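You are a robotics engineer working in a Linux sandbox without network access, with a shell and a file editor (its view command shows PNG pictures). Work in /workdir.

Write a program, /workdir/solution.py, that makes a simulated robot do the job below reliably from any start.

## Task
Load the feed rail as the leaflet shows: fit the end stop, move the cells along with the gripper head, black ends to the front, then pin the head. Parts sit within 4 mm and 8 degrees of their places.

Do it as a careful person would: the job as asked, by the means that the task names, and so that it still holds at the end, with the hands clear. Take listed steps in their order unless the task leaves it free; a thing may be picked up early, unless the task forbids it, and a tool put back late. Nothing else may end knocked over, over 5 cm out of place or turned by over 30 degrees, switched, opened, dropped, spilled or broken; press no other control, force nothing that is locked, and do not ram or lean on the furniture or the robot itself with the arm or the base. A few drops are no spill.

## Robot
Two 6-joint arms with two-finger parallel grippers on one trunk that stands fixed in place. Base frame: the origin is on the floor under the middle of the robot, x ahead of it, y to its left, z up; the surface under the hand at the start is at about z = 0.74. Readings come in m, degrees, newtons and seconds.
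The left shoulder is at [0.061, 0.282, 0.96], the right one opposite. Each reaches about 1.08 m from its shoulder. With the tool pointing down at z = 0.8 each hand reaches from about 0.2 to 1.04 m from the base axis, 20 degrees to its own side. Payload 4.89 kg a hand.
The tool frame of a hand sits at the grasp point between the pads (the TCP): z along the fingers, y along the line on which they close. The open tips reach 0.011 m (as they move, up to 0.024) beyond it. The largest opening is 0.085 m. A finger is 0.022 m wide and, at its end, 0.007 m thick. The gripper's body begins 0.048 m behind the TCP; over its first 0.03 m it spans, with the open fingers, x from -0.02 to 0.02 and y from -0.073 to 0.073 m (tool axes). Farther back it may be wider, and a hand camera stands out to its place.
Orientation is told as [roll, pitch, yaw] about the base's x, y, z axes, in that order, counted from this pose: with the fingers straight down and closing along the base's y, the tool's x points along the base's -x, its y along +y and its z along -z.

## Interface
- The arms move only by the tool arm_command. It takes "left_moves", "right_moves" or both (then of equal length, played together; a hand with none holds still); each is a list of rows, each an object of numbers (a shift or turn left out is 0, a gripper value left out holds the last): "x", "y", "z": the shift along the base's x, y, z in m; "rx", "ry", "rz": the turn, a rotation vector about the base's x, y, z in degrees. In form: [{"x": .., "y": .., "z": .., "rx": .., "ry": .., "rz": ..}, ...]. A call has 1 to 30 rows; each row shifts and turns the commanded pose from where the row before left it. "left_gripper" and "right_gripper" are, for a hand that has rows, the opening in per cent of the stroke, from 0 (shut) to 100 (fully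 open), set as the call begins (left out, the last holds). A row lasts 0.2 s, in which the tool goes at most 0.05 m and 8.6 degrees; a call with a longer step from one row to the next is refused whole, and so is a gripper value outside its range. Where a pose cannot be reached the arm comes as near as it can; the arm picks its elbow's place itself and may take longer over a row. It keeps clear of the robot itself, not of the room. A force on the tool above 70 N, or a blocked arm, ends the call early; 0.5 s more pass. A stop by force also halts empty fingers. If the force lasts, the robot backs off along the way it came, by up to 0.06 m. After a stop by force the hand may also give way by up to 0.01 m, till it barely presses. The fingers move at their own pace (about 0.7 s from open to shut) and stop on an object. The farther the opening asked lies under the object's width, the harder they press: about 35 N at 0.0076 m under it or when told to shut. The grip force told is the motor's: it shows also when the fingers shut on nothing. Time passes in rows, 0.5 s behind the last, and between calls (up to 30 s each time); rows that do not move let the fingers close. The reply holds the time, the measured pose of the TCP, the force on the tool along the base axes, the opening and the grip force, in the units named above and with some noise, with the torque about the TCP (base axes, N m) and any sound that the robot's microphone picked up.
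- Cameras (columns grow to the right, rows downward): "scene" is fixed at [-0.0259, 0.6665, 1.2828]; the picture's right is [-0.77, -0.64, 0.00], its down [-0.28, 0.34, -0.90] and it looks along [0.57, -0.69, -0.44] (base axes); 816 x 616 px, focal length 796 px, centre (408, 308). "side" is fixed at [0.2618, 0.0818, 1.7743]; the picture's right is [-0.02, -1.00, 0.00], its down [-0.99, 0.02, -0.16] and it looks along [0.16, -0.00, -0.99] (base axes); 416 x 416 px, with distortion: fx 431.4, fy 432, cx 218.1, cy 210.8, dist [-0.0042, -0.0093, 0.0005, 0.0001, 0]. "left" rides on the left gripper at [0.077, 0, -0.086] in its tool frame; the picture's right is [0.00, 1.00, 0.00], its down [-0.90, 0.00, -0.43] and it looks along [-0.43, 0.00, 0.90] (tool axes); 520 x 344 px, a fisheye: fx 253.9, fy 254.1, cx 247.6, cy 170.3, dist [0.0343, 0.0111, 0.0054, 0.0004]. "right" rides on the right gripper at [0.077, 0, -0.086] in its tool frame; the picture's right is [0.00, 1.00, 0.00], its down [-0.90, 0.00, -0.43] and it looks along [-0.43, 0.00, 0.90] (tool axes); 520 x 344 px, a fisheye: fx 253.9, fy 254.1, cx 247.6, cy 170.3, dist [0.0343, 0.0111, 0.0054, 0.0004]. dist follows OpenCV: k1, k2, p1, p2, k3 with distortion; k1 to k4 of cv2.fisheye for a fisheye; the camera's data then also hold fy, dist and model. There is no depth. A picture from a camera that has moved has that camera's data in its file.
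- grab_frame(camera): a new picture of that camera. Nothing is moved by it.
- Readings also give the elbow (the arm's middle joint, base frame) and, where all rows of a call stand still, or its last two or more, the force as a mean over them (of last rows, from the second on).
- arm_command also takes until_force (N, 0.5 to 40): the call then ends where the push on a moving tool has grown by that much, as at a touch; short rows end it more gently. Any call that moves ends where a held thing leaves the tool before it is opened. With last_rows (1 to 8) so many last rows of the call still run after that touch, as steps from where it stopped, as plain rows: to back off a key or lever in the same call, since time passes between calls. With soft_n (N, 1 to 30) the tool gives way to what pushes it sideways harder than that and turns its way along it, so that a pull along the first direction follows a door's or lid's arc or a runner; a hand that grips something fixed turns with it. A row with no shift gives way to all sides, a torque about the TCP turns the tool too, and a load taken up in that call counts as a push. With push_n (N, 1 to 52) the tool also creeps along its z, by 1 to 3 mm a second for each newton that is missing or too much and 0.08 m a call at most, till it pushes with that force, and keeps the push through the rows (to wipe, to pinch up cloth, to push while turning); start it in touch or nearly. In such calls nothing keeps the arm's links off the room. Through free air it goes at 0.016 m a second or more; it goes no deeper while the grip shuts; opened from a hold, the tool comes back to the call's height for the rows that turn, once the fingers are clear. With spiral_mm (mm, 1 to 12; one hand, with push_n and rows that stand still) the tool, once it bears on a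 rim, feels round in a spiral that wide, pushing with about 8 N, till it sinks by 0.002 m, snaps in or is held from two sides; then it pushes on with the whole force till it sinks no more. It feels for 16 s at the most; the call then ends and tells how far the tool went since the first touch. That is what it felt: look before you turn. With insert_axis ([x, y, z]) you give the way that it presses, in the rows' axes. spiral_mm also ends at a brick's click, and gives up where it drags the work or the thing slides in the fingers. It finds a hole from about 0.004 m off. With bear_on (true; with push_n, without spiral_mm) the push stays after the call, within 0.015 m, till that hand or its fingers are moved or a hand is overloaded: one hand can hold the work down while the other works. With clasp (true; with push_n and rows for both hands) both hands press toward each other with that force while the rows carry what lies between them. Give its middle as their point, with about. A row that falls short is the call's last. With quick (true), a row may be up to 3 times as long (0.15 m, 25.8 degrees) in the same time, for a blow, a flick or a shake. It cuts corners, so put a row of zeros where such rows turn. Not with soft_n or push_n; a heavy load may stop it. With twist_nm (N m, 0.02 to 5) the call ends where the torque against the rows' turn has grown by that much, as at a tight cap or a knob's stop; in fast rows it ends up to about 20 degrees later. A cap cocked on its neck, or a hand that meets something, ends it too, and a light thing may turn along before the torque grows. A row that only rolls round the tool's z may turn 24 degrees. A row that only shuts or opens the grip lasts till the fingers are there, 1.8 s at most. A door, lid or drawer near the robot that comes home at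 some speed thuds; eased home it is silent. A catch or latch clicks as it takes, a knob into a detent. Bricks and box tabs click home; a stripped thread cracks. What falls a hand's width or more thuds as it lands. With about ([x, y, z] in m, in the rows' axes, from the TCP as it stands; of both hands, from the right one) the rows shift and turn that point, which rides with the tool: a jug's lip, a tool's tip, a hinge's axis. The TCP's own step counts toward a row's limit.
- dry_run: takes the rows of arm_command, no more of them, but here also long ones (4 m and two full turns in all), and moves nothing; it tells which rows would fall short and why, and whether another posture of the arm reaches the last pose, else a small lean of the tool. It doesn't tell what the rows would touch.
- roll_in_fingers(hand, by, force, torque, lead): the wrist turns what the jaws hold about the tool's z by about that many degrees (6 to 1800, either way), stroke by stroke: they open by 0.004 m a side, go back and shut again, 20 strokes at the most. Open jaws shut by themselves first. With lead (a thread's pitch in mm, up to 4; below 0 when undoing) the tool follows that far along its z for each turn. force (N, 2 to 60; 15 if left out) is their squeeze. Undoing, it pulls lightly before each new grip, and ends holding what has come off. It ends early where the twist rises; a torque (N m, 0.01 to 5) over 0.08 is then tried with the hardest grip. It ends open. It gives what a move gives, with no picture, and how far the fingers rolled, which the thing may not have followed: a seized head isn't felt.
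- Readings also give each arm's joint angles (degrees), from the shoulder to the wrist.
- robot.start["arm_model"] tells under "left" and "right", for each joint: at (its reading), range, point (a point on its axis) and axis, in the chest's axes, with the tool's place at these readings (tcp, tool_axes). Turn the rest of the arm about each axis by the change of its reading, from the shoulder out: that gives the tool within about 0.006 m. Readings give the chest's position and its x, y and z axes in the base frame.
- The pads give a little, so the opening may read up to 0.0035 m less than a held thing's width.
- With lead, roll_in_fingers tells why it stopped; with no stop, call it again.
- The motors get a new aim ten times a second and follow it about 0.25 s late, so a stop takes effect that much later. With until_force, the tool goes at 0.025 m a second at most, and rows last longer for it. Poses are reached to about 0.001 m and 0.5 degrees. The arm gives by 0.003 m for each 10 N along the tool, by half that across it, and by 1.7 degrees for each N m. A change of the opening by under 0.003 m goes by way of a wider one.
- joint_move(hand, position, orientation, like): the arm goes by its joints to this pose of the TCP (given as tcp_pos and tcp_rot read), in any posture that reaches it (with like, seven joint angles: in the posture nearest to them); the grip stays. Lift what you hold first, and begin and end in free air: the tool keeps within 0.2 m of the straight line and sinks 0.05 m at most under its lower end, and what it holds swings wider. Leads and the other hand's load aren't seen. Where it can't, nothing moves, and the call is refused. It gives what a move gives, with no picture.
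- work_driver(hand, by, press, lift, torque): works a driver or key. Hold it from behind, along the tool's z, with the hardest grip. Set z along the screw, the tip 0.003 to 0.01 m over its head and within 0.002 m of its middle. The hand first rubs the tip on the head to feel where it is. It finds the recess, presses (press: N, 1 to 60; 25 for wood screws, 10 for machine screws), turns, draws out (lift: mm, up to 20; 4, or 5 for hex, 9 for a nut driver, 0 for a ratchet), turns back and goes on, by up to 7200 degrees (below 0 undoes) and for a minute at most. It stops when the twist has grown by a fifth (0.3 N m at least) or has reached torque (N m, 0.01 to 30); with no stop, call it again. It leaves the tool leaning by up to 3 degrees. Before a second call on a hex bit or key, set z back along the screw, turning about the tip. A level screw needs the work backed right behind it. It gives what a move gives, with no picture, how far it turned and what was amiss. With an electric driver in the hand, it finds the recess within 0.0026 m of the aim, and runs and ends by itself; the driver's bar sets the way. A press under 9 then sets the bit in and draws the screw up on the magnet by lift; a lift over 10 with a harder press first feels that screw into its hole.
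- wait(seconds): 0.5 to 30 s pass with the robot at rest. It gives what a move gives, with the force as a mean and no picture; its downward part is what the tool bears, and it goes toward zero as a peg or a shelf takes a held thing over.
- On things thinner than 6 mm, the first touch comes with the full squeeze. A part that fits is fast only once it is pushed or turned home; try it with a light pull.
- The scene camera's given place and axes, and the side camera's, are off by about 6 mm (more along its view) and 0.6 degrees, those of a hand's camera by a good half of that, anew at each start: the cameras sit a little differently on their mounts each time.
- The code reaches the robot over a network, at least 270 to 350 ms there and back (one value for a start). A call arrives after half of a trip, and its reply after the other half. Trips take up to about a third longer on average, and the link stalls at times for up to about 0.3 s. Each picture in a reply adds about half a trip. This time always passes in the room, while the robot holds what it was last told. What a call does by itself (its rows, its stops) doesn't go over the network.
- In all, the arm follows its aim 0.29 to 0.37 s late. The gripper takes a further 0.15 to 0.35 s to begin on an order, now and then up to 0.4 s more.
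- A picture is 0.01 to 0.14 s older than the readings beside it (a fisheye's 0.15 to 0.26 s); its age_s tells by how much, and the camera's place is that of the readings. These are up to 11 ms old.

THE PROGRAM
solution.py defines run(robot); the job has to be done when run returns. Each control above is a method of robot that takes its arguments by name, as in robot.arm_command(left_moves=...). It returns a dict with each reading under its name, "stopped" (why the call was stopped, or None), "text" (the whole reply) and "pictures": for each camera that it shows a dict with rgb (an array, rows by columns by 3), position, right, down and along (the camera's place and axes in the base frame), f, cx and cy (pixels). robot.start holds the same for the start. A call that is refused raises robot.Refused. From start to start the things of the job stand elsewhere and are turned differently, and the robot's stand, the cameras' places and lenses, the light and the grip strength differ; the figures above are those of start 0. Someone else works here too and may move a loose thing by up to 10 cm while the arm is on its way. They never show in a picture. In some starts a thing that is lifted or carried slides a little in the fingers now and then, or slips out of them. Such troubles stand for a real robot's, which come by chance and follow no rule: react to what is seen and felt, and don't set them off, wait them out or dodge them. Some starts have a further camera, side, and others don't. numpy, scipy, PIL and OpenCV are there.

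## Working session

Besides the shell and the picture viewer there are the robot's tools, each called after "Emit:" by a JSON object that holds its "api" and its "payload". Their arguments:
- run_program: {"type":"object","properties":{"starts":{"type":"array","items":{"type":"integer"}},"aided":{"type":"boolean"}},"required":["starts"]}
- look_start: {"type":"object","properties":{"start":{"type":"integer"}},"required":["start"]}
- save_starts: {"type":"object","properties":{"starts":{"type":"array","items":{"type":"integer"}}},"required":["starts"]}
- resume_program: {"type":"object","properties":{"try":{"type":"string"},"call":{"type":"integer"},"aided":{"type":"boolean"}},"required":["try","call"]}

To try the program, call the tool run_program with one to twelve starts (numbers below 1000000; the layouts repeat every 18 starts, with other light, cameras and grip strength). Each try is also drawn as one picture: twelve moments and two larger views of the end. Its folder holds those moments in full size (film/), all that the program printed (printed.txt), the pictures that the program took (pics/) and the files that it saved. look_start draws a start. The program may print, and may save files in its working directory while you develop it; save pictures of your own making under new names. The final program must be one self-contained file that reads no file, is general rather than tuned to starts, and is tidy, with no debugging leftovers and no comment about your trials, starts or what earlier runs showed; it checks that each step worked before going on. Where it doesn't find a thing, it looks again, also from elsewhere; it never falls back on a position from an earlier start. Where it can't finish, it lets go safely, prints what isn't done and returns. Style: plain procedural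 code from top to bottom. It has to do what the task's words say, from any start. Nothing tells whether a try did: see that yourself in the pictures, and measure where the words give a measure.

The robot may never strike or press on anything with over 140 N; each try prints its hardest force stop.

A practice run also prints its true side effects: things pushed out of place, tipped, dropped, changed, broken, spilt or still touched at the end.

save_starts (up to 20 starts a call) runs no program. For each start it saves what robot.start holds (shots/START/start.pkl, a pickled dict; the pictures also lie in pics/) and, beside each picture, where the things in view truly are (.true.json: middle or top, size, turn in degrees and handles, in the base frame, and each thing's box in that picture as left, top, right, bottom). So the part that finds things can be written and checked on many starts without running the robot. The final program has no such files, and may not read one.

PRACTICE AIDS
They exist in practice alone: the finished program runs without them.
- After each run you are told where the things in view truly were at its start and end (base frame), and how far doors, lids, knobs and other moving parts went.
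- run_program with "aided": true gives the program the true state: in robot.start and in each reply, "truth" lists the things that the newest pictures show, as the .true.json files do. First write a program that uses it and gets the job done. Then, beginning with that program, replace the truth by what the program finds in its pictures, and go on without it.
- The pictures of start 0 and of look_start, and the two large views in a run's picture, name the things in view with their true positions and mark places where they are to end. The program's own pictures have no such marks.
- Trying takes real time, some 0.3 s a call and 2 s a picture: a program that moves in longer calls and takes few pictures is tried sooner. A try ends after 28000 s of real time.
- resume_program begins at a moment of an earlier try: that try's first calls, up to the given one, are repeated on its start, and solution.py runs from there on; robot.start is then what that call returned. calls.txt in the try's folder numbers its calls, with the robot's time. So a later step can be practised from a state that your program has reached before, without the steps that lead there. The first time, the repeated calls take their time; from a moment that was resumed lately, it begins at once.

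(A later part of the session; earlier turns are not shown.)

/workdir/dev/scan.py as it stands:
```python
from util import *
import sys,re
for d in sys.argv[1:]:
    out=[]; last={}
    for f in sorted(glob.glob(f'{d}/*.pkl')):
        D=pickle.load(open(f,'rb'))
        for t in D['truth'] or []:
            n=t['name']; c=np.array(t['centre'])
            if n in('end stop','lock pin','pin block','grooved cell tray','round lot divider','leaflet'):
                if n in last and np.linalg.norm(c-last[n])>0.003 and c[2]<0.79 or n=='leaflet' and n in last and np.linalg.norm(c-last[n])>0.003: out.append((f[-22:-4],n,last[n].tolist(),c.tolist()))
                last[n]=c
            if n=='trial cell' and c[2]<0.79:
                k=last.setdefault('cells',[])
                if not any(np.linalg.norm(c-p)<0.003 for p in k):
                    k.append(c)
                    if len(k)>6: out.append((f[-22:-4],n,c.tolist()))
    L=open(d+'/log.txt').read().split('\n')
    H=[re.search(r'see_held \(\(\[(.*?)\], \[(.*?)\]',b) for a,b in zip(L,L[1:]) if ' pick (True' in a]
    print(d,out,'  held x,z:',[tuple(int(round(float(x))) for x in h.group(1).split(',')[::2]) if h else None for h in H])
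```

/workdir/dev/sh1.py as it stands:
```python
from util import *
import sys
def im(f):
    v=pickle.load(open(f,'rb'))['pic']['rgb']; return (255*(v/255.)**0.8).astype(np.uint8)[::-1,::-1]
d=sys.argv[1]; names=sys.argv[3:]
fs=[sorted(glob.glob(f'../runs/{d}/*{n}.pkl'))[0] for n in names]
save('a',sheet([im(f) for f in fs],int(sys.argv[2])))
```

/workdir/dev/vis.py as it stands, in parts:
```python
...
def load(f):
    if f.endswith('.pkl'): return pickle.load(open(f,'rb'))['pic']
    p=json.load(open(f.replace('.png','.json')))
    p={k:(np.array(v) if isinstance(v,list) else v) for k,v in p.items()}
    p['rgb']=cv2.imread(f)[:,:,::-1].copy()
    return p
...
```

```bash
cd /workdir/runs; for d in 012_start18 012_start22; do echo == $d; sed -n '/row_complete/,$p' $d/log.txt | cut -c1-250; done; for d in 012_start25 012_start31; do echo == $d; sed -n '3,/fit_in/p' $d/log.txt | cut -c1-220; done; cd ../dev; python scan.py ../runs/012_*
```

```text
== 012_start18
[52] row_complete (True, [])
[53] loose_parts ('lock pin', [(([350.4, -214.6, 768.4], [0.0, 0.01, 1.0]), 0.88, 'true [0.351, -0.213, 0.773] -57.0 0 err [-0.6, -1.6, -4.6]')])
[54] loose_parts ('lock pin', [(([351.3, -213.4, 772.4], [-0.0, -0.01, 1.0]), 0.84, 'true [0.351, -0.213, 0.773] -57.0 0 err [0.3, -0.4, -0.6]')])
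[54] approach ('right', ([351.3, -213.4, 805.4], [0, 0, 0]))
   guarded 533.2 free [-0.1, -1.3, -0.3] [0.4, 1.3, -0.5] gap 31.7
[54] pick (True, 17.3, 19.5)
!! 539.3 stopped in row 18 (right hand): the held thing left the tool; the commanded pose is now the measured one ['heard: thud'] ([448.1, -62.4, 943.0], [0, 0, 0])
[54] insert (False, ['lock pin'])
[58] seen_seated (False, ['lock pin'])
[59] loose_parts ('lock pin', [(([425.3, -102.1, 744.1], [0.58, 0.79, 0.18]), 0.86, 'true [0.426, -0.102, 0.749] -34.0 90 err [-0.7, -0.1, -4.9]')])
[59] approach ('right', None)
[60] loose_parts ('lock pin', [(([437.0, -78.6, 769.3], [-0.03, 0.16, 0.99]), 0.78, 'true [0.426, -0.102, 0.749] -34.0 90 err [11.0, 23.4, 20.3]')])
[61] loose_parts ('lock pin', [(([427.0, -103.4, 744.4], [0.5, 0.85, 0.15]), 0.86, 'true [0.426, -0.102, 0.749] -34.0 90 err [1.0, -1.4, -4.6]')])
[61] approach ('right', None)
[62] loose_parts ('lock pin', [(([425.5, -105.3, 750.6], [0.51, 0.86, 0.08]), 0.84, 'true [0.426, -0.102, 0.749] -34.0 90 err [-0.5, -3.3, 1.6]')])
[62] approach ('right', None)
[63] loose_parts ('lock pin', [(([428.6, -105.3, 747.1], [0.37, 0.92, 0.12]), 0.82, 'true [0.426, -0.102, 0.749] -34.0 90 err [2.6, -3.3, -1.9]')])
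[63] approach ('right', None)
[64] loose_parts ('lock pin', [(([447.4, -84.8, 745.8], [-0.8, -0.57, 0.19]), 0.7, 'true [0.426, -0.102, 0.749] -34.0 90 err [21.4, 17.2, -3.2]')])
[64] approach ('right', None)
[65] loose_parts ('lock pin', [(([425.4, -97.8, 742.2], [0.59, 0.8, -0.01]), 0.7, 'true [0.426, -0.102, 0.749] -34.0 90 err [-0.6, 4.2, -6.8]')])
[65] approach ('right', None)
[66] loose_parts ('lock pin', [(([426.3, -103.5, 745.2], [0.52, 0.83, 0.19]), 0.86, 'true [0.426, -0.102, 0.749] -34.0 90 err [0.3, -1.5, -3.8]')])
[66] approach ('right', None)
[67] loose_parts ('lock pin', [(([425.4, -100.6, 744.7], [0.58, 0.79, 0.2]), 0.87, 'true [0.426, -0.102, 0.749] -34.0 90 err [-0.6, 1.4, -4.3]')])
[67] approach ('left', None)
[68] loose_parts ('lock pin', [(([442.0, -78.6, 744.9], [-0.56, -0.81, 0.16]), 0.76, 'true [0.426, -0.102, 0.749] -34.0 90 err [16.0, 23.4, -4.1]')])
[68] approach ('left', None)
[69] loose_parts ('lock pin', [(([425.4, -103.2, 748.4], [0.52, 0.84, 0.11]), 0.83, 'true [0.426, -0.102, 0.749] -34.0 90 err [-0.6, -1.2, -0.6]')])
[69] approach ('left', None)
[70] loose_parts ('lock pin', [(([425.9, -103.9, 748.6], [0.51, 0.86, 0.09]), 0.85, 'true [0.426, -0.102, 0.749] -34.0 90 err [-0.1, -1.9, -0.4]')])
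[70] approach ('left', None)
[71] loose_parts ('lock pin', [(([446.6, -83.2, 746.7], [-0.82, -0.55, 0.18]), 0.75, 'true [0.426, -0.102, 0.749] -34.0 90 err [20.6, 18.8, -2.3]')])
[71] approach ('left', None)
[72] loose_parts ('lock pin', [(([427.5, -97.3, 741.6], [0.54, 0.84, 0.01]), 0.73, 'true [0.426, -0.102, 0.749] -34.0 90 err [1.5, 4.7, -7.4]')])
[72] approach ('left', None)
[73] loose_parts ('lock pin', [(([426.1, -102.3, 747.9], [0.52, 0.84, 0.16]), 0.87, 'true [0.426, -0.102, 0.749] -34.0 90 err [0.1, -0.3, -1.1]')])
[73] approach ('left', None)
[73] fit_in (False, ['lock pin'])
== 012_start22
[52] row_complete (True, [])
[53] loose_parts ('lock pin', [(([444.5, -217.4, 768.9], [-0.02, 0.03, 1.0]), 0.89, 'true [0.443, -0.218, 0.773] -118.0 0 err [1.5, 0.6, -4.1]')])
[54] loose_parts ('lock pin', [(([444.2, -216.1, 772.3], [0.0, -0.02, 1.0]), 0.84, 'true [0.443, -0.218, 0.773] -118.0 0 err [1.2, 1.9, -0.7]')])
[54] approach ('right', ([444.2, -216.1, 805.3], [0, 0, 0]))
   guarded 529.2 free [1.6, -0.1, -0.1] [0.8, -0.2, 0.1] gap 31.7
[54] pick (True, 18.1, 32.4)
!! 535.2 stopped in row 18 (right hand): the held thing left the tool; the commanded pose is now the measured one ['heard: thud'] ([521.3, -51.2, 942.7], [0, 0, 0])
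[54] insert (False, ['lock pin'])
[58] seen_seated (False, ['lock pin'])
[59] loose_parts ('lock pin', [(([498.0, -84.5, 744.8], [0.25, 0.95, 0.16]), 0.8, 'true [0.497, -0.087, 0.749] -13.0 90 err [1.0, 2.5, -4.2]')])
[59] approach ('right', None)
[60] loose_parts ('lock pin', [(([497.4, -89.9, 743.4], [0.21, 0.98, 0.03]), 0.83, 'true [0.497, -0.087, 0.749] -13.0 90 err [0.4, -2.9, -5.6]')])
[60] approach ('right', None)
[61] loose_parts ('lock pin', [(([497.0, -85.3, 744.7], [0.28, 0.95, 0.14]), 0.81, 'true [0.497, -0.087, 0.749] -13.0 90 err [0.0, 1.7, -4.3]')])
[61] approach ('right', None)
[62] loose_parts ('lock pin', [(([497.2, -86.0, 749.0], [0.21, 0.97, 0.14]), 0.85, 'true [0.497, -0.087, 0.749] -13.0 90 err [0.2, 1.0, -0.0]')])
[62] approach ('right', None)
[63] loose_parts ('lock pin', [(([505.5, -57.3, 745.3], [-0.18, -0.97, 0.13]), 0.69, 'true [0.497, -0.087, 0.749] -13.0 90 err [8.5, 29.7, -3.7]')])
[63] approach ('right', None)
[64] loose_parts ('lock pin', [(([498.4, -80.8, 743.5], [0.27, 0.96, -0.05]), 0.77, 'true [0.497, -0.087, 0.749] -13.0 90 err [1.4, 6.2, -5.5]')])
[64] approach ('right', None)
[65] loose_parts ('lock pin', [(([498.1, -84.9, 745.4], [0.26, 0.95, 0.18]), 0.79, 'true [0.497, -0.087, 0.749] -13.0 90 err [1.1, 2.1, -3.6]')])
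[65] approach ('right', None)
[66] loose_parts ('lock pin', [(([499.3, -85.1, 743.4], [0.16, 0.98, 0.13]), 0.8, 'true [0.497, -0.087, 0.749] -13.0 90 err [2.3, 1.9, -5.6]')])
[66] approach ('left', None)
[67] loose_parts ('lock pin', [(([496.7, -90.1, 744.3], [0.21, 0.97, 0.1]), 0.89, 'true [0.497, -0.087, 0.749] -13.0 90 err [-0.3, -3.1, -4.7]')])
[67] approach ('left', None)
[68] loose_parts ('lock pin', [(([501.7, -80.1, 769.2], [0.04, 0.0, 1.0]), 0.83, 'true [0.497, -0.087, 0.749] -13.0 90 err [4.7, 6.9, 20.2]')])
[69] loose_parts ('lock pin', [(([501.2, -89.6, 742.0], [0.04, 0.99, 0.13]), 0.79, 'true [0.497, -0.087, 0.749] -13.0 90 err [4.2, -2.6, -7.0]')])
[69] approach ('left', None)
[70] loose_parts ('lock pin', [(([495.8, -87.7, 748.9], [0.2, 0.97, 0.14]), 0.87, 'true [0.497, -0.087, 0.749] -13.0 90 err [-1.2, -0.7, -0.1]')])
[70] approach ('left', None)
[71] loose_parts ('lock pin', [(([498.5, -89.0, 745.9], [0.12, 0.99, 0.12]), 0.86, 'true [0.497, -0.087, 0.749] -13.0 90 err [1.5, -2.0, -3.1]')])
[71] approach ('left', None)
[72] loose_parts ('lock pin', [(([499.6, -83.2, 743.9], [0.17, 0.98, -0.01]), 0.79, 'true [0.497, -0.087, 0.749] -13.0 90 err [2.6, 3.8, -5.1]')])
[72] approach ('left', None)
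[73] loose_parts ('lock pin', [(([499.2, -84.2, 742.4], [0.17, 0.97, 0.15]), 0.81, 'true [0.497, -0.087, 0.749] -13.0 90 err [2.2, 2.8, -6.6]')])
[73] approach ('left', None)
[73] fit_in (False, ['lock pin'])
== 012_start25
[12] loose_parts ('end stop', [(([434.2, -97.9, 764.2], [0.01, -0.03, 1.0]), 0.85, 'true [0.434, -0.1, 0.766] -50.0 0 err [0.2, 2.1, -1.8]')])
[13] loose_parts ('end stop', [(([433.7, -98.2, 765.9], [-0.0, 0.01, 1.0]), 0.98, 'true [0.434, -0.1, 0.766] -50.0 0 err [-0.3, 1.8, -0.1]')])
[13] approach ('right', ([433.7, -98.2, 794.9], [0, 0, 40]))
   guarded 65.8 free [0.7, 0.2, -1.0] [-0.4, -0.6, 0.6] gap 30.1
[13] pick (True, 15.8, 28.1)
!! 70.4 stopped in row 11 (right hand): the held thing left the tool; the commanded pose is now the measured one [] ([453.1, -118.9, 908.0], [0, 0, 24])
[13] insert (False, ['end stop'])
[17] seen_seated (False, ['end stop'])
[18] loose_parts ('end stop', [(([431.9, -98.7, 764.9], [0.0, -0.01, 1.0]), 0.95, 'true [0.432, -0.1, 0.766] -50.0 0 err [-0.1, 1.3, -1.1]')])
[19] loose_parts ('end stop', [(([431.4, -98.7, 766.0], [0.0, 0.01, 1.0]), 0.98, 'true [0.432, -0.1, 0.766] -50.0 0 err [-0.6, 1.3, 0.0]')])
[19] approach ('right', ([431.4, -98.7, 795.0], [0, 0, 40]))
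   guarded 95.3 free [-0.2, 0.0, 0.3] [-0.6, 0.7, 0.2] gap 30.0
[19] pick (True, 15.9, 27.8)
[20] see_held (([-0.3, 2.1, -29.6], [0.01, 0.02, 1.0]), 'true [0.582, -0.152, 0.879] -90.0 1 err [-0.0, 2.4, -0.9]')
   guarded 107.9 touch [0.0, -0.3, 4.2] [0.4, 1.0, 0.2] gap 15.9
[20] off_seat ('end stop', [0.1, -0.3, 0.2, 0.1], 'true [0.582, -0.152, 0.879] -90.0 1 err [0.3, 1.1, -57.1]')
[20] insert (True, ['end stop'])
[22] off_seat ('end stop', [-0.1, -0.1, -0.3, 0.2], 'true [0.582, -0.153, 0.822] -90.0 0 err [0.1, 2.4, -0.7]')
[22] seen_seated (True, ['end stop'])
[22] fit_in (True, ['end stop'])
== 012_start31
[12] loose_parts ('end stop', [(([395.9, -176.3, 765.6], [-0.0, -0.01, 1.0]), 0.98, 'true [0.394, -0.176, 0.766] -111.0 0 err [1.9, -0.3, -0.4]')])
[13] loose_parts ('end stop', [(([395.3, -175.8, 766.4], [-0.0, 0.0, 1.0]), 0.98, 'true [0.394, -0.176, 0.766] -111.0 0 err [1.3, 0.2, 0.4]')])
[13] approach ('right', ([395.3, -175.8, 795.4], [0, 0, -21]))
   guarded 65.9 free [0.3, -0.9, -0.3] [-1.0, -0.5, 0.1] gap 30.0
[13] pick (True, 15.7, 30.0)
!! 71.2 stopped in row 14 (right hand): the held thing left the tool; the commanded pose is now the measured one ['heard: thud'] ([488.3, -151.9, 908.9], [0, 0, 0])
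[13] insert (False, ['end stop'])
[17] seen_seated (False, ['end stop'])
[18] loose_parts ('end stop', [(([416.8, -164.0, 765.8], [-0.01, -0.01, 1.0]), 0.98, 'true [0.416, -0.164, 0.766] -101.0 0 err [0.8, -0.0, -0.2]')])
[19] loose_parts ('end stop', [(([416.6, -163.9, 765.5], [-0.0, 0.0, 1.0]), 0.98, 'true [0.416, -0.164, 0.766] -101.0 0 err [0.6, 0.1, -0.5]')])
[19] approach ('right', ([416.6, -163.9, 794.5], [0, 0, -11]))
   guarded 96.6 free [1.5, -0.9, -0.6] [0.0, 0.2, -0.4] gap 29.7
[19] pick (True, 16.0, 29.9)
[20] see_held (([-1.7, 0.1, -28.0], [0.0, 0.01, 1.0]), 'true [0.531, -0.152, 0.88] -90.0 0 err [0.4, 0.7, 0.6]')
   guarded 107.7 touch [-0.3, -0.4, 15.1] [-0.7, -0.2, -1.6] gap 16.0
[20] off_seat ('end stop', [-0.4, -0.4, 11.1, 0.1], 'true [0.531, -0.152, 0.88] -90.0 0 err [1.9, -0.9, -46.6]')
[21] see_held (([-1.4, 0.2, -28.3], [0.0, 0.01, 1.0]), 'true [0.532, -0.153, 0.846] -90.0 1 err [1.2, 0.3, -0.5]')
   guarded 115.2 touch [0.1, 0.3, 3.5] [0.7, -0.6, -0.2] gap 16.0
[21] off_seat ('end stop', [0.0, 0.2, -0.5, 0.2], 'true [0.532, -0.153, 0.846] -90.0 1 err [1.3, 0.7, -24.1]')
[21] insert (True, ['end stop'])
[23] off_seat ('end stop', [0.4, -0.1, -1.0, 0.1], 'true [0.532, -0.153, 0.822] -90.0 0 err [1.6, 0.5, -0.6]')
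[23] seen_seated (True, ['end stop'])
[23] fit_in (True, ['end stop'])
../runs/012_start18 [('18/055_seen_seated', 'lock pin', [0.351, -0.213, 0.773], [0.426, -0.102, 0.749])]   held x,z: [(0, -28), (-2, -15), (-4, -15), (-1, -14), (-2, -15), (-2, -14), (-3, -13), (-1, -14), None]
../runs/012_start19 []   held x,z: [(0, -30), (0, -14), (0, -14), (1, -17), (0, -15), (-1, -14), (-2, -13), (-1, -14), (-1, -30)]
../runs/012_start20 []   held x,z: [(0, -30), (-1, -16), (-4, -14), (0, -15), (0, -16), (0, -14), (0, -15), (-2, -14), (-1, -32)]
../runs/012_start21 []   held x,z: [(0, -30), (0, -12), (0, -15), (-4, -17), (0, -14), (-1, -15), (-4, -15), (-1, -12), (-2, -30)]
../runs/012_start22 [('22/055_seen_seated', 'lock pin', [0.443, -0.218, 0.773], [0.497, -0.087, 0.749])]   held x,z: [(-1, -30), (-2, -14), (-2, -12), (0, -16), (1, -16), (-1, -15), (-1, -14), (-2, -15), None]
../runs/012_start23 []   held x,z: [(0, -28), (0, -16), (-4, -13), (0, -14), (-2, -18), (-1, -14), (-1, -16), (-1, -14), (1, -33)]
../runs/012_start24 []   held x,z: [(0, -30), (-2, -15), (-2, -15), (-1, -14), (-3, -14), (-1, -14), (-3, -14), (-1, -14), (0, -32)]
../runs/012_start25 []   held x,z: [None, (0, -30), (1, -14), (-4, -14), (0, -14), (1, -15), (-1, -14), (-2, -14), (-1, -14), (2, -38)]
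../runs/012_start31 [('31/014_seen_seated', 'end stop', [0.394, -0.176, 0.766], [0.416, -0.164, 0.766])]   held x,z: [None, (-2, -28), (-1, -15), (-2, -15), (0, -17), (0, -15), (-1, -14), (-3, -14), (-1, -14), (-1, -32)]
../runs/012_start32 []   held x,z: [(0, -28), (-4, -14), (0, -15), (0, -14), (0, -16), (0, -12), (-1, -14), (-2, -15), (-1, -34)]
../runs/012_start33 []   held x,z: [(1, -30), (0, -12), (1, -15), (-5, -13), (0, -18), (0, -15), (-3, -15), (-1, -13), (0, -34)]
../runs/012_start35 []   held x,z: [(-1, -30), (0, -20), (-1, -14), (-4, -13), (0, -16), (-1, -14), (2, -15), (0, -14), (-1, -33)]
```

```bash
cd /workdir/dev; python sh1.py 012_start18 2 059_loose_parts 062_loose_parts 2>/dev/null || python sh1.py 012_start18 2 059_sightings 062_sightings; ls ../runs/012_start18 | tail -25 | head -8; python - <<'E'
import pickle,json,glob
s=pickle.load(open('/workdir/shots/0/start.pkl','rb'))
print(json.dumps(s['arm_model']['right'],default=lambda a:a.tolist()))
for f in glob.glob('/workdir/shots/0/pics/*scene*.true.json'):
    for t in json.load(open(f))['things']:
        if 'cell' not in t['name'] or 'tray' in t['name']: print({k:v for k,v in t.items() if k!='box'})
E
```

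```text
056_seen_seated.pkl
057_seen_seated.pkl
058_seen_seated.pkl
059_sightings.pkl
060_sightings.pkl
061_approach.pkl
062_sightings.pkl
063_sightings.pkl
{"at": [16.5, 7.42, 0.0, 89.89, 97.37, 89.95, 16.5], "range": [[-170.0, 170.0], [-95.0, 112.0], [0.0, 0.0], [2.0, 164.0], [-66.0, 273.0], [-170.0, 170.0], [-175.0, 175.0]], "point": [[0.06, -0.42, 0.0], [0.0208, -0.2877, 0.0], [0.0208, -0.2877, 0.0], [0.1107, -0.3977, 0.4214], [0.4835, -0.2873, 0.3715], [0.4474, -0.1655, 0.3715], [0.5433, -0.137, 0.2716]], "axis": [[0.0, 0.0, 1.0], [-0.284, 0.9588, 0.0], [0.0, 0.0, 0.0], [-0.284, 0.9588, 0.0], [0.284, -0.9588, 0.0], [-0.9588, -0.284, -0.001], [0.0007, 0.0011, -1.0]], "slides": [false, false, false, false, false, false, false], "tcp": [0.5434, -0.1368, 0.1296], "tool_axes": [[-1.0, 0.0, -0.0007], [0.0, 1.0, 0.0011], [0.0007, 0.0011, -1.0]]}
{'name': 'round lot divider', 'centre': [0.357, 0.137, 0.756], 'size': [0.021, 0.021, 0.07], 'yaw': -80.0, 'tilt': 90, 'foot_top_z': [0.745, 0.766]}
{'name': 'end stop', 'centre': [0.377, -0.122, 0.766], 'size': [0.026, 0.06, 0.052], 'yaw': -74.0, 'tilt': 0, 'foot_top_z': [0.74, 0.792]}
{'name': 'lock pin', 'centre': [0.351, -0.213, 0.773], 'size': [0.018, 0.018, 0.053], 'yaw': -57.0, 'tilt': 0, 'foot_top_z': [0.747, 0.8]}
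{'name': 'sliding gripper head', 'centre': [0.555, 0.182, 0.828], 'handles': [[0.532, 0.184, 0.862]], 'moves': 'slides', 'axis': [0.0, -1.0, 0.0], 'now': 0.0, 'shut_open': [0.0, 0.149]}
{'name': 'pin block', 'centre': [0.351, -0.213, 0.759], 'size': [0.044, 0.044, 0.038], 'yaw': -57.0, 'tilt': 0, 'foot_top_z': [0.74, 0.778]}
{'name': 'leaflet', 'centre': [0.789, 0.026, 0.873], 'size': [0.42, 0.193, 0.265], 'yaw': -78.0, 'tilt': 0, 'foot_top_z': [0.74, 1.005]}
{'name': 'grooved cell tray', 'centre': [0.364, 0.096, 0.744], 'size': [0.31, 0.09, 0.009], 'yaw': -80.0, 'tilt': 0, 'foot_top_z': [0.74, 0.749]}
```

View /workdir/v/a.png

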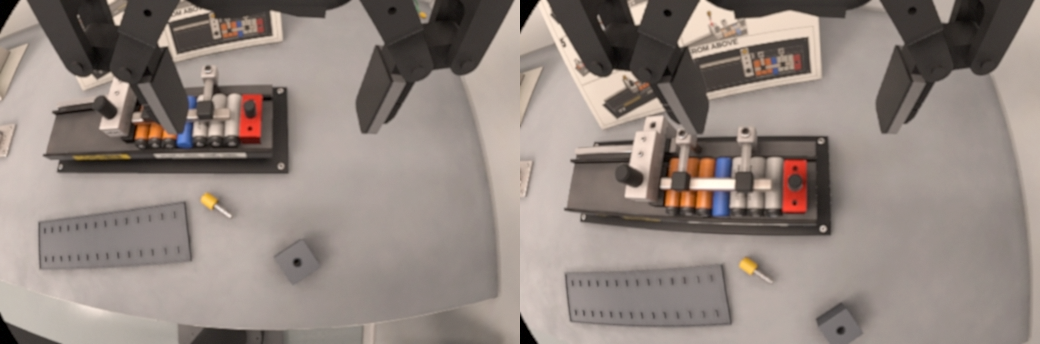

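```bash
cd /workdir/dev; ls; cat build.sh; cat p1_head.py p2_models.py
```

```text
ba.py
base.py
build.sh
cal.pkl
dims.py
dims2.py
dims3.py
e1.py
e2.py
e3.py
e4.py
e5.py
kin.pkl
m0.pkl
mounts.pkl
mounts2.pkl
old
p.out
p1_head.py
p2_models.py
p3_vision.py
p4_fit.py
p5_arm.py
p6_job.py
scan.py
sh1.py
sh2.py
sh3.py
sh4.py
sw.py
t1.py
t10.py
t11.py
t12.py
t2.py
t3.py
t4.py
t5.py
t6.py
t7.py
t8.py
t9.py
util.py
vis.py
wrap.py
#!/bin/bash
cd /workdir/dev; cat p[1-6]_*.py > ../solution.py; [ "$1" = dev ] && cat wrap.py >> ../solution.py; python -c "import ast;ast.parse(open('../solution.py').read())"; wc -l ../solution.py
"""Load the feed rail: end stop, 3 white cells, divider, 3 orange cells, lock pin.

Everything is found with the two hand cameras, by fitting simple solid models
to the edges in their pictures. A pose is a pair (position, Rotation).
"""
import cv2
import numpy as np
from scipy import fft
from scipy.optimize import least_squares
from scipy.spatial.transform import Rotation as Rot

MM = 0.001
X, Y, Z = np.eye(3)
UPRIGHT = Rot.identity()
TABLE = 0.74
OPEN = 0.085
CAMERA = np.array([-0.077, 0, 0.086])


def unit(v):
    return v / (np.linalg.norm(v, axis=-1, keepdims=True) + 1e-12)


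def turn(axis, degrees):
    return Rot.from_rotvec(np.multiply(axis, degrees), degrees=True)


def placed(pose, points):
    return pose[0] + pose[1].apply(points)


def combined(outer, inner):
    return placed(outer, inner[0]), outer[1] * inner[1]


def inverse(pose):
    return -pose[1].inv().apply(pose[0]), pose[1].inv()


def box(tone, x, y, z):
    """A block between the given limits, in mm."""
    return tone, np.array([x, y, z]).T * MM, False


def rod(tone, x, y, radius, z):
    """A cylinder along z, in mm."""
    return tone, np.array([(x - radius, x + radius), (y - radius, y + radius), z]).T * MM, True


RAIL = [
    box("dark", (-55, 96), (-205, 225), (5.4, 5.8)),
    box("dark", (-41.4, 66.3), (-180, 210), (41.7, 55.1)),
    box("dark", (-41.6, -36.6), (-179.5, 210), (55.1, 61)),
    box("dark", (36.6, 41.6), (-179, 210), (55.1, 67.7)),
    box("light", (66.5, 90.5), (22.3, 47.7), (8, 75)),
    rod("dark", 78, 35, 5.3, (74.9, 75.1)),
    box("light", (52, 62), (15, 163), (62.2, 62.4)),
    box("light", (46, 66), (4.3, 12.2), (73.5, 73.7)),
    *[rod("light", x, y, 4.6, (9.7, 9.9)) for x in (-45, 86) for y in (-193, 213)],
    box("skip", (-7, 7), (-128, 10), (80, 90)),
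    *[box("skip", (-11, 11), (y - 11, y + 11), (88, 105)) for y in (-21, -97)],
    *[box("skip", (11, 44), (y - 6, y + 6), (92, 103)) for y in (-21, -97)],
    *[box("skip", (44, 65), (y - 11, y + 11), (55, 114)) for y in (-21, -97)],
]
HEAD = [
    box("light", (-21.7, 63), (168.3, 199.7), (78, 104.3)),
    box("light", (63, 90.6), (171, 197.5), (80, 92)),
    rod("dark", 0, 184, 10.7, (106, 135.2)),
    rod("dark", 78, 184, 4.7, (91.9, 92.1)),
    *[rod("dark", x, 184, 1.7, (108, 108.2)) for x in (32, 52)],
    box("dark", (-27, 27), (160, 182.5), (58, 78)),
    box("skip", (45, 69), (166, 202), (58, 78)),
]
LEAFLET = [box("skip", (150, 400), (-300, 300), (0, 270))]
PLUS_END = [rod("dark", 0, 0, 10.2, (26, 34.4)), rod("light", 0, 0, 4.1, (34.9, 35.1))]

# For each part, in mm: its shape; its seat in the rail's frame; the way into the seat, the force that
# ends it, how far above the seat it may end and how far apart further tries lie; the height at which
# it is carried; and the point and width at which it is gripped.
CELL = {"seat": (0, 85, 66.6), "level": turn(Y, -90), "way in": [(-3, 0, 17), (0.8, 0, 6), (0.5, 0, -3)],
        "touch": 4, "slack": 2.3, "hunt": 0.7, "carry": 100, "grip": 4, "width": 21.2}
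PARTS = {
    "white cell": dict(CELL, solids=[rod("white", 0, 0, 10.7, (-35.1, 26)), *PLUS_END]),
    "orange cell": dict(CELL, solids=[rod("orange", 0, 0, 10.7, (-35, 26)), *PLUS_END]),
    "divider": dict(CELL, solids=[rod("blue", 0, 0, 10.6, (-34.5, 34.5))]),
    "end stop": {
        "solids": [box("red", (-29.6, 29.6), (-12.7, 12.7), (-25.5, 2.3)), rod("dark", 0, 0, 7.7, (2.3, 25)),
                   *[rod("dark", x, 0, 3.1, (2.3, 2.5)) for x in (-20, 20)]],
        "seat": (0, -152.3, 82), "level": UPRIGHT, "way in": [(0, 0, 18), (0, 0, -4)],
        "touch": 5, "slack": 4, "hunt": 0.45, "carry": 140, "grip": 17, "width": 16},
    "lock pin": {
        "solids": [rod("yellow", 0, 0, 9, (7, 24.8)), rod("steel", 0, 0, 4, (-23.5, 7)),
                   rod("yellow", 0, 0, 8, (24.8, 25.8))],
        "seat": (77.8, 35.3, 87), "level": UPRIGHT, "way in": [(0, 0, 40), (0, 0, -5)],
        "touch": 8, "slack": 5, "hunt": 0.9, "carry": 170, "grip": 21, "width": 18},
}
ROW_OF_CELLS = ["white cell"] * 3 + ["divider"] + ["orange cell"] * 3
KNOB, STROKE = np.array([0, 184, 133]) * MM, 0.149
```

```bash
cd /workdir/dev; cat p3_vision.py p4_fit.py
```

```text
HUES = {"red": (0, 13), "orange": (26, 11), "yellow": (49, 13), "blue": (224, 22)}
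LEAST = {"dark": 0.4, "white": 0.5, **dict.fromkeys(HUES, 0.25)}


def tip_reach(gap):
    """How far the finger tips stand out beyond the TCP at this opening."""
    return 0.024 - 0.013 * (max(gap, 0) / 0.085) ** 2.3


def finger_solids(gap):
    """The gripper in its own frame: x ahead when it points down, z up."""
    g, tip = gap / 2 / MM, tip_reach(gap) / MM
    solids = [box("dark", (-18, 18), (-75, 75), (57, 100))]
    for s in (-1, 1):
        solids.append(box("dark", (-11, 11), sorted((s * g, s * (g + 12))), (-tip, 39 - tip)))
        solids.append(box("dark", (-14, 14), sorted((s * (g + 2), s * (g + 36))), (35 - tip, 60)))
    return solids


def tone_maps(rgb):
    """Per tone, how much each pixel looks like it; the grey table sets the white balance."""
    image = cv2.GaussianBlur(rgb.astype(np.float32), (0, 0), 0.7)
    grey = image.mean(2)
    plain = (np.ptp(image, axis=2) < 0.3 * grey) & (grey > np.percentile(grey, 55))
    image /= np.median(image[plain] if plain.any() else image.reshape(-1, 3), axis=0) + 1
    hue, _, value = cv2.split(cv2.cvtColor(image, cv2.COLOR_RGB2HSV))
    colour = np.ptp(image, axis=2) / (value + 0.1)
    maps = {"rgb": image, "light": image.mean(2), "steel": image.mean(2), "dark": 1 - value, "white": image.min(2)}
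    for tone, (middle, width) in HUES.items():
        maps[tone] = colour * np.exp(-(((hue - middle + 180) % 360 - 180) / width) ** 4)
    return maps


def mounted(view, mount):
    """The view with its camera corrected by a shift and a turn in the camera's own axes."""
    position, axes = view["told"]
    return dict(view, eye=position + axes.apply(mount[:3]), axes=axes * Rot.from_rotvec(mount[3:]))


def make_view(picture, hand_pose, gap, mount):
    axes = Rot.from_matrix(np.column_stack([picture[k] for k in ("right", "down", "along")]))
    view = {
        "told": (np.array(picture["position"]), axes),
        "focal": np.array([picture["f"], picture["fy"]]),
        "middle": np.array([picture["cx"], picture["cy"]]),
        "dist": np.r_[np.array(picture["dist"])[::-1], 1],
        "maps": tone_maps(picture["rgb"]),
        "fingers": (finger_solids(gap), hand_pose),
    }
    return mounted(view, mount)


def project(view, points):
    d = (points - view["eye"]) @ view["axes"].as_matrix()
    r = np.hypot(d[..., :1], d[..., 1:2]) + 1e-12
    angle = np.minimum(np.arctan2(r, d[..., 2:]), 1.6)
    return view["middle"] + view["focal"] * d[..., :2] / r * angle * np.polyval(view["dist"], angle ** 2)


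def rays(view, pixels):
    xy = (pixels - view["middle"]) / view["focal"]
    angle = r = np.linalg.norm(xy, axis=-1, keepdims=True) + 1e-12
    for _ in range(6):
        angle = r / np.polyval(view["dist"], angle ** 2)
    return np.concatenate([xy / r * np.sin(angle), np.cos(angle)], -1) @ view["axes"].as_matrix().T


def in_picture(view, pixels):
    rows, columns = view["maps"]["light"].shape
    inside = ((pixels > 3) & (pixels < [columns - 4, rows - 4])).all(-1)
    return inside & (np.linalg.norm((pixels - view["middle"]) / view["focal"], axis=-1) < 1.0)


def sample(view, tone, pixels):
    """Values of a tone map at an (n, m, 2) array of pixels."""
    return cv2.remap(view["maps"][tone], pixels.astype(np.float32), None, cv2.INTER_LINEAR,
                     borderMode=cv2.BORDER_REPLICATE)


def first_hit(solids, eye, directions):
    """For each ray, the index of the first solid that it meets (-1: none) and how far that is."""
    d = np.where(np.abs(directions) < 1e-9, 1e-9, directions)
    index, depth = np.full(len(d), -1), np.full(len(d), np.inf)
    for i, (_, limits, is_round) in enumerate(solids):
        a, b = (limits[0] - eye) / d, (limits[1] - eye) / d
        enter, leave = np.minimum(a, b).max(1), np.maximum(a, b).min(1)
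        if is_round:
            offset, radius = (eye - limits.mean(0))[:2], np.ptp(limits[:, 0]) / 2
            square, half = (d[:, :2] ** 2).sum(1), d[:, :2] @ offset
            root = np.sqrt(np.maximum(half ** 2 - square * (offset @ offset - radius ** 2), 0))
            enter, leave = np.maximum(enter, (-half - root) / square), np.minimum(leave, (root - half) / square)
        hit = (enter < leave) & (enter > 0) & (enter < depth)
        index[hit], depth[hit] = i, enter[hit]
    return index, depth


def hidden(view, points, screens=()):
    """Which points lie behind the fingers or behind the given (solids, pose) pairs."""
    result = np.zeros(len(points), bool)
    for solids, pose in [view["fingers"], *screens]:
        eye = placed(inverse(pose), view["eye"])
        result |= first_hit(solids, eye, placed(inverse(pose), points) - eye)[1] < 0.99
    return result


def edge_points(solid, eye):
    """Points along the edges of a solid as seen from the eye, with the edges' directions."""
    _, limits, is_round = solid
    middle, half = limits.mean(0), np.ptp(limits, axis=0) / 2
    step = np.linalg.norm(eye - middle) / 90
    points, tangents, lines = [], [], []
    if is_round:
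        angle = np.linspace(0, 2 * np.pi, int(2 * np.pi * half[0] / step) + 8, endpoint=False)
        radial = np.column_stack([np.cos(angle), np.sin(angle), 0 * angle])
        for s in (-1, 1):
            points.append(middle + radial * half[0] + s * half[2] * Z)
            tangents.append(np.cross(Z, radial))
            away = eye - middle
            a = np.arctan2(away[1], away[0]) + s * np.arccos(min(half[0] / (np.hypot(*away[:2]) + 1e-9), 1))
            lines.append((middle + half[0] * np.array([np.cos(a), np.sin(a), 0]), 2))
    else:
        lines = [(middle + half * np.roll([0, a, b], axis), axis)
                 for axis in range(3) for a in (-1, 1) for b in (-1, 1)]
    for centre, axis in lines:
        count = min(int(2 * half[axis] / step), 40)
        along = np.linspace(-half[axis], half[axis], count + 2)[1:-1]
        points.append(centre + np.outer(along, np.eye(3)[axis]))
        tangents.append(np.tile(np.eye(3)[axis], (count, 1)))
    return np.vstack(points), np.vstack(tangents)


def outline(view, solids, pose, screens):
    """The visible outline of a model: points and outward directions in its frame, and their solids."""
    eye = placed(inverse(pose), view["eye"])
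    parts = [edge_points(solid, eye) for solid in solids]
    points, tangents = np.vstack([p for p, _ in parts]), np.vstack([t for _, t in parts])
    owner = np.concatenate([np.full(len(p), i) for i, (p, _) in enumerate(parts)])
    sight = points - eye
    across = unit(np.cross(sight, tangents)) * np.linalg.norm(sight, axis=1, keepdims=True)
    (a, depth_a), (b, depth_b) = (first_hit(solids, eye, sight + s * 0.002 * across) for s in (1, -1))
    across[a == owner] *= -1
    tones = np.array([solid[0] for solid in solids] + ["none"])
    keep = ((a == owner) | (b == owner)) & (tones[a] != tones[b]) & (np.minimum(depth_a, depth_b) > 0.97)
    keep &= (tones[a] != "skip") & (tones[b] != "skip")
    keep &= (np.where(a == owner, depth_a, depth_b) > 0.9) & in_picture(view, project(view, placed(pose, points)))
    points, across, owner = points[keep], across[keep], owner[keep]
    free = ~hidden(view, placed(pose, points + 0.008 * across), screens)
    return points[free], across[free], owner[free]


def match_edges(view, solids, pose, reach, screens=()):
    """Pair a model's outline with the picture's edges within reach (pixels)."""
    points, across, owner = outline(view, solids, pose, screens)
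    pixels = project(view, placed(pose, points))
    normals = unit(project(view, placed(pose, points + 0.002 * across)) - pixels)
    shift, found = np.zeros(len(points)), np.zeros(len(points), bool)
    steps = np.arange(-reach - 1.5, reach + 1.6, 0.5)
    tones = np.array([solid[0] for solid in solids])[owner]
    for tone in set(tones):
        group = tones == tone
        track = pixels[group, None] + steps[:, None] * normals[group, None]
        like, rgb = sample(view, tone, track), sample(view, "rgb", track)
        drop = like[:, :-6] - like[:, 6:]
        if tone == "steel":
            drop = np.abs(drop)
        slope = np.linalg.norm(rgb[:, 2:] - rgb[:, :-2], axis=2)
        merit = np.clip(drop, 0, 0.25) * slope[:, 2:-2] * np.exp(-(steps[3:-3] / (reach + 1)) ** 2)
        row, k = np.arange(len(track)), merit.argmax(1)
        found[group] = drop[row, k] > 0.08
        near = np.clip(k[:, None] + np.arange(5), 0, slope.shape[1] - 1)
        weight = np.take_along_axis(slope, near, 1) ** 4 + 1e-12
        shift[group] = (weight * steps[1:-1][near]).sum(1) / weight.sum(1)
    worth = np.where(tones == "steel", 0.3, 1)
    return {"points": points[found], "normals": normals[found], "owner": owner[found], "count": worth.sum(),
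            "pixels": (pixels + shift[:, None] * normals)[found], "close": worth[found & (np.abs(shift) < 1.2)].sum()}


def edge_errors(view, pose, match):
    return ((project(view, placed(pose, match["points"])) - match["pixels"]) * match["normals"]).sum(1)




def nudged(pose, change):
    """The pose after a shift and a turn (radians) about its own origin."""
    return pose[0] + change[:3], Rot.from_rotvec(change[3:]) * pose[1]


def freedom(shifts, turns, frame=UPRIGHT):
    """How far a fit may move a model along the axes of a frame: shifts in mm and turns in degrees."""
    return np.kron(np.eye(2), frame.as_matrix()) * np.r_[np.ones(3) * shifts * MM, np.ones(3) * np.radians(turns)]


def fit_edges(scene, solids, size, reaches, screens=()):
    """Find the numbers x for which the (view, pose) pairs scene(x) lay a model on the pictures' edges.

    Returns x and the share of the model's outline that then fits.
    """
    def errors(x):
        pixels = np.concatenate([edge_errors(view, pose, m) for (view, pose), m in zip(scene(x), matches)])
        return np.r_[x, np.sign(pixels) * np.sqrt(np.log1p((4 * pixels / reach) ** 2))]

    x = np.zeros(size)
    for reach in reaches:
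        matches = [match_edges(view, solids, pose, reach, screens) for view, pose in scene(x)]
        x = least_squares(errors, x, max_nfev=4).x
    return x, sum(m["close"] for m in matches) / (sum(m["count"] for m in matches) + 3)


def fit_pose(views, solids, guess, free, screens=(), reach=8):
    """The pose near a guess at which a model fits the views, and its share of fitting outline."""
    x, share = fit_edges(lambda x: [(view, nudged(guess, free @ x)) for view in views],
                         solids, 6, (reach, 4, 3, 2, 2), screens)
    return nudged(guess, free @ x), share


def colours_agree(view, solids, pose, screens):
    """Whether the picture has a part's own colours where the part would be seen."""
    eye = placed(inverse(pose), view["eye"])
    for i, (tone, limits, _) in enumerate(solids[:2]):
        points = np.random.default_rng(0).uniform(*limits, (200, 3))
        points = placed(pose, points[first_hit(solids, eye, points - eye)[0] == i])
        points = points[in_picture(view, project(view, points)) & ~hidden(view, points, screens)]
        if tone in LEAST and (not len(points) or np.median(sample(view, tone, project(view, points)[None])) < LEAST[tone]):
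            return False
    return True


def fit_part(views, kind, guesses, free, screens, reach=8):
    """The pose of a part that fits best, in outline and colours, and its share of fitting outline."""
    best = None, 0.55
    for guess in guesses:
        pose, share = fit_pose(views, PARTS[kind]["solids"], guess, free, screens, reach)
        if share > best[1] and colours_agree(views[0], PARTS[kind]["solids"], pose, screens):
            best = pose, share
        if best[1] > 0.95:
            break
    return best


def fit_mount(views, solids, pose):
    """Fit the camera's seat on the hand together with the pose of a model that all views show."""
    seat, free = freedom(4, 0.4), freedom(20, (0.05, 0.05, 5))
    x, share = fit_edges(lambda x: [(mounted(view, seat @ x[:6]), nudged(pose, free @ x[6:])) for view in views],
                         solids, 12, (10, 7, 4, 3, 2, 2))
    return seat @ x[:6], nudged(pose, free @ x[6:]), share


def patches(view, tone, length, width, height, screens=()):
    """Level patches of a tone and size that stand out at this height: (point, yaw), the clearest first."""
    step = min(width / 7, 0.007)
    a, b = np.mgrid[-128:128, -128:128] * step
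    grid = np.dstack([view["eye"][0] + a, view["eye"][1] + b, np.full(a.shape, height)])
    pixels = project(view, grid)
    covered = hidden(view, grid[::2, ::2].reshape(-1, 3), screens).reshape(128, 128).repeat(2, 0).repeat(2, 1)
    seen = in_picture(view, pixels) & ~covered
    ramp = {"dark": (0.4, 0.65), "white": (0.7, 1.3)}.get(tone, (0.1, 0.4))
    spectra = fft.rfft2(np.float32([np.interp(sample(view, tone, pixels), ramp, (0, 1)) * seen, seen]))

    def mean(mask):
        like, cover = fft.irfft2(spectra * fft.rfft2(fft.ifftshift(np.float32(mask / mask.sum()))))
        return like / (cover + 0.01), cover

    yaws = np.arange(0, 180, 150 * step / length if length > 1.5 * width else 180)
    scores = []
    for yaw in np.radians(yaws):
        along, across = np.abs(a * np.cos(yaw) + b * np.sin(yaw)), np.abs(b * np.cos(yaw) - a * np.sin(yaw))
        beyond = np.maximum(along - length / 2, across - width / 2) / step
        inner, inner_seen = mean((beyond > -3) & (beyond < 0))
        rim, rim_seen = mean((beyond > 0.5) & (beyond < 3))
        scores.append((inner - rim) * (inner_seen > 0.7) * (rim_seen > 0.4))
    score, which = np.max(scores, 0), np.argmax(scores, 0)
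    peaks = np.argwhere((score == cv2.dilate(score, np.ones((11, 11)))) & (score > 0.15))
    return [(grid[i, j], yaws[which[i, j]]) for i, j in sorted(peaks, key=lambda k: -score[tuple(k)])]


def rest_poses(kind, yaw):
    """The ways a part can rest: the height of its coloured body above the table, and its turn."""
    if kind == "end stop":
        poses = [(0.014, turn(Z, yaw) * turn(X, a)) for a in (0, 90, -90)]
        return poses + [(0.03, turn(Z, a) * turn(Y, 90)) for a in range(0, 360, 45)]
    if kind == "lock pin":
        return [(0.046, UPRIGHT)] + [(0.009, turn(Z, a) * turn(Y, 83)) for a in range(0, 360, 30)]
    return [(0.014, turn(Z, yaw + a) * turn(Y, 90)) for a in ((0,) if kind == "divider" else (180, 0))]


def find_parts(view, kind, floor, allowed, screens):
    """The parts of a kind that rest at this height in the allowed places: (pose, share) pairs."""
    solids = PARTS[kind]["solids"]
    tone, limits, _ = solids[0]
    width, _, length = np.sort(np.ptp(limits, axis=0))
    level = rest_poses(kind, 0)[0][0]
    found = []
    for point, yaw in [p for p in patches(view, tone, length, width, floor + level, screens) if allowed(p[0])][:6]:
        sight = point - view["eye"]
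        guesses = [(point + sight * (height - level) / sight[2] - rotation.apply(limits.mean(0)), rotation)
                   for height, rotation in rest_poses(kind, yaw)]
        pose, share = fit_part([view], kind, guesses, freedom((6, 6, 3), (3, 3, 10)), screens)
        if pose:
            found.append((pose, share))
    return found


def rail_solids(slide):
    return RAIL + [(tone, limits - slide * Y, is_round) for tone, limits, is_round in HEAD]


def find_rail(view):
    """The pose of the rail, if the view shows it."""
    free = freedom((20, 20, 3), (0.05, 0.05, 5))
    for point, yaw in patches(view, "dark", 0.43, 0.15, TABLE + 0.01)[:4]:
        for rotation in (turn(Z, yaw - 90), turn(Z, yaw + 90)):
            guess = placed((point, rotation), [-0.02, -0.01, -0.01]), rotation
            pose, share = fit_pose([view], rail_solids(0), guess, free, reach=14)
            if share > 0.75:
                return pose
    return None
```

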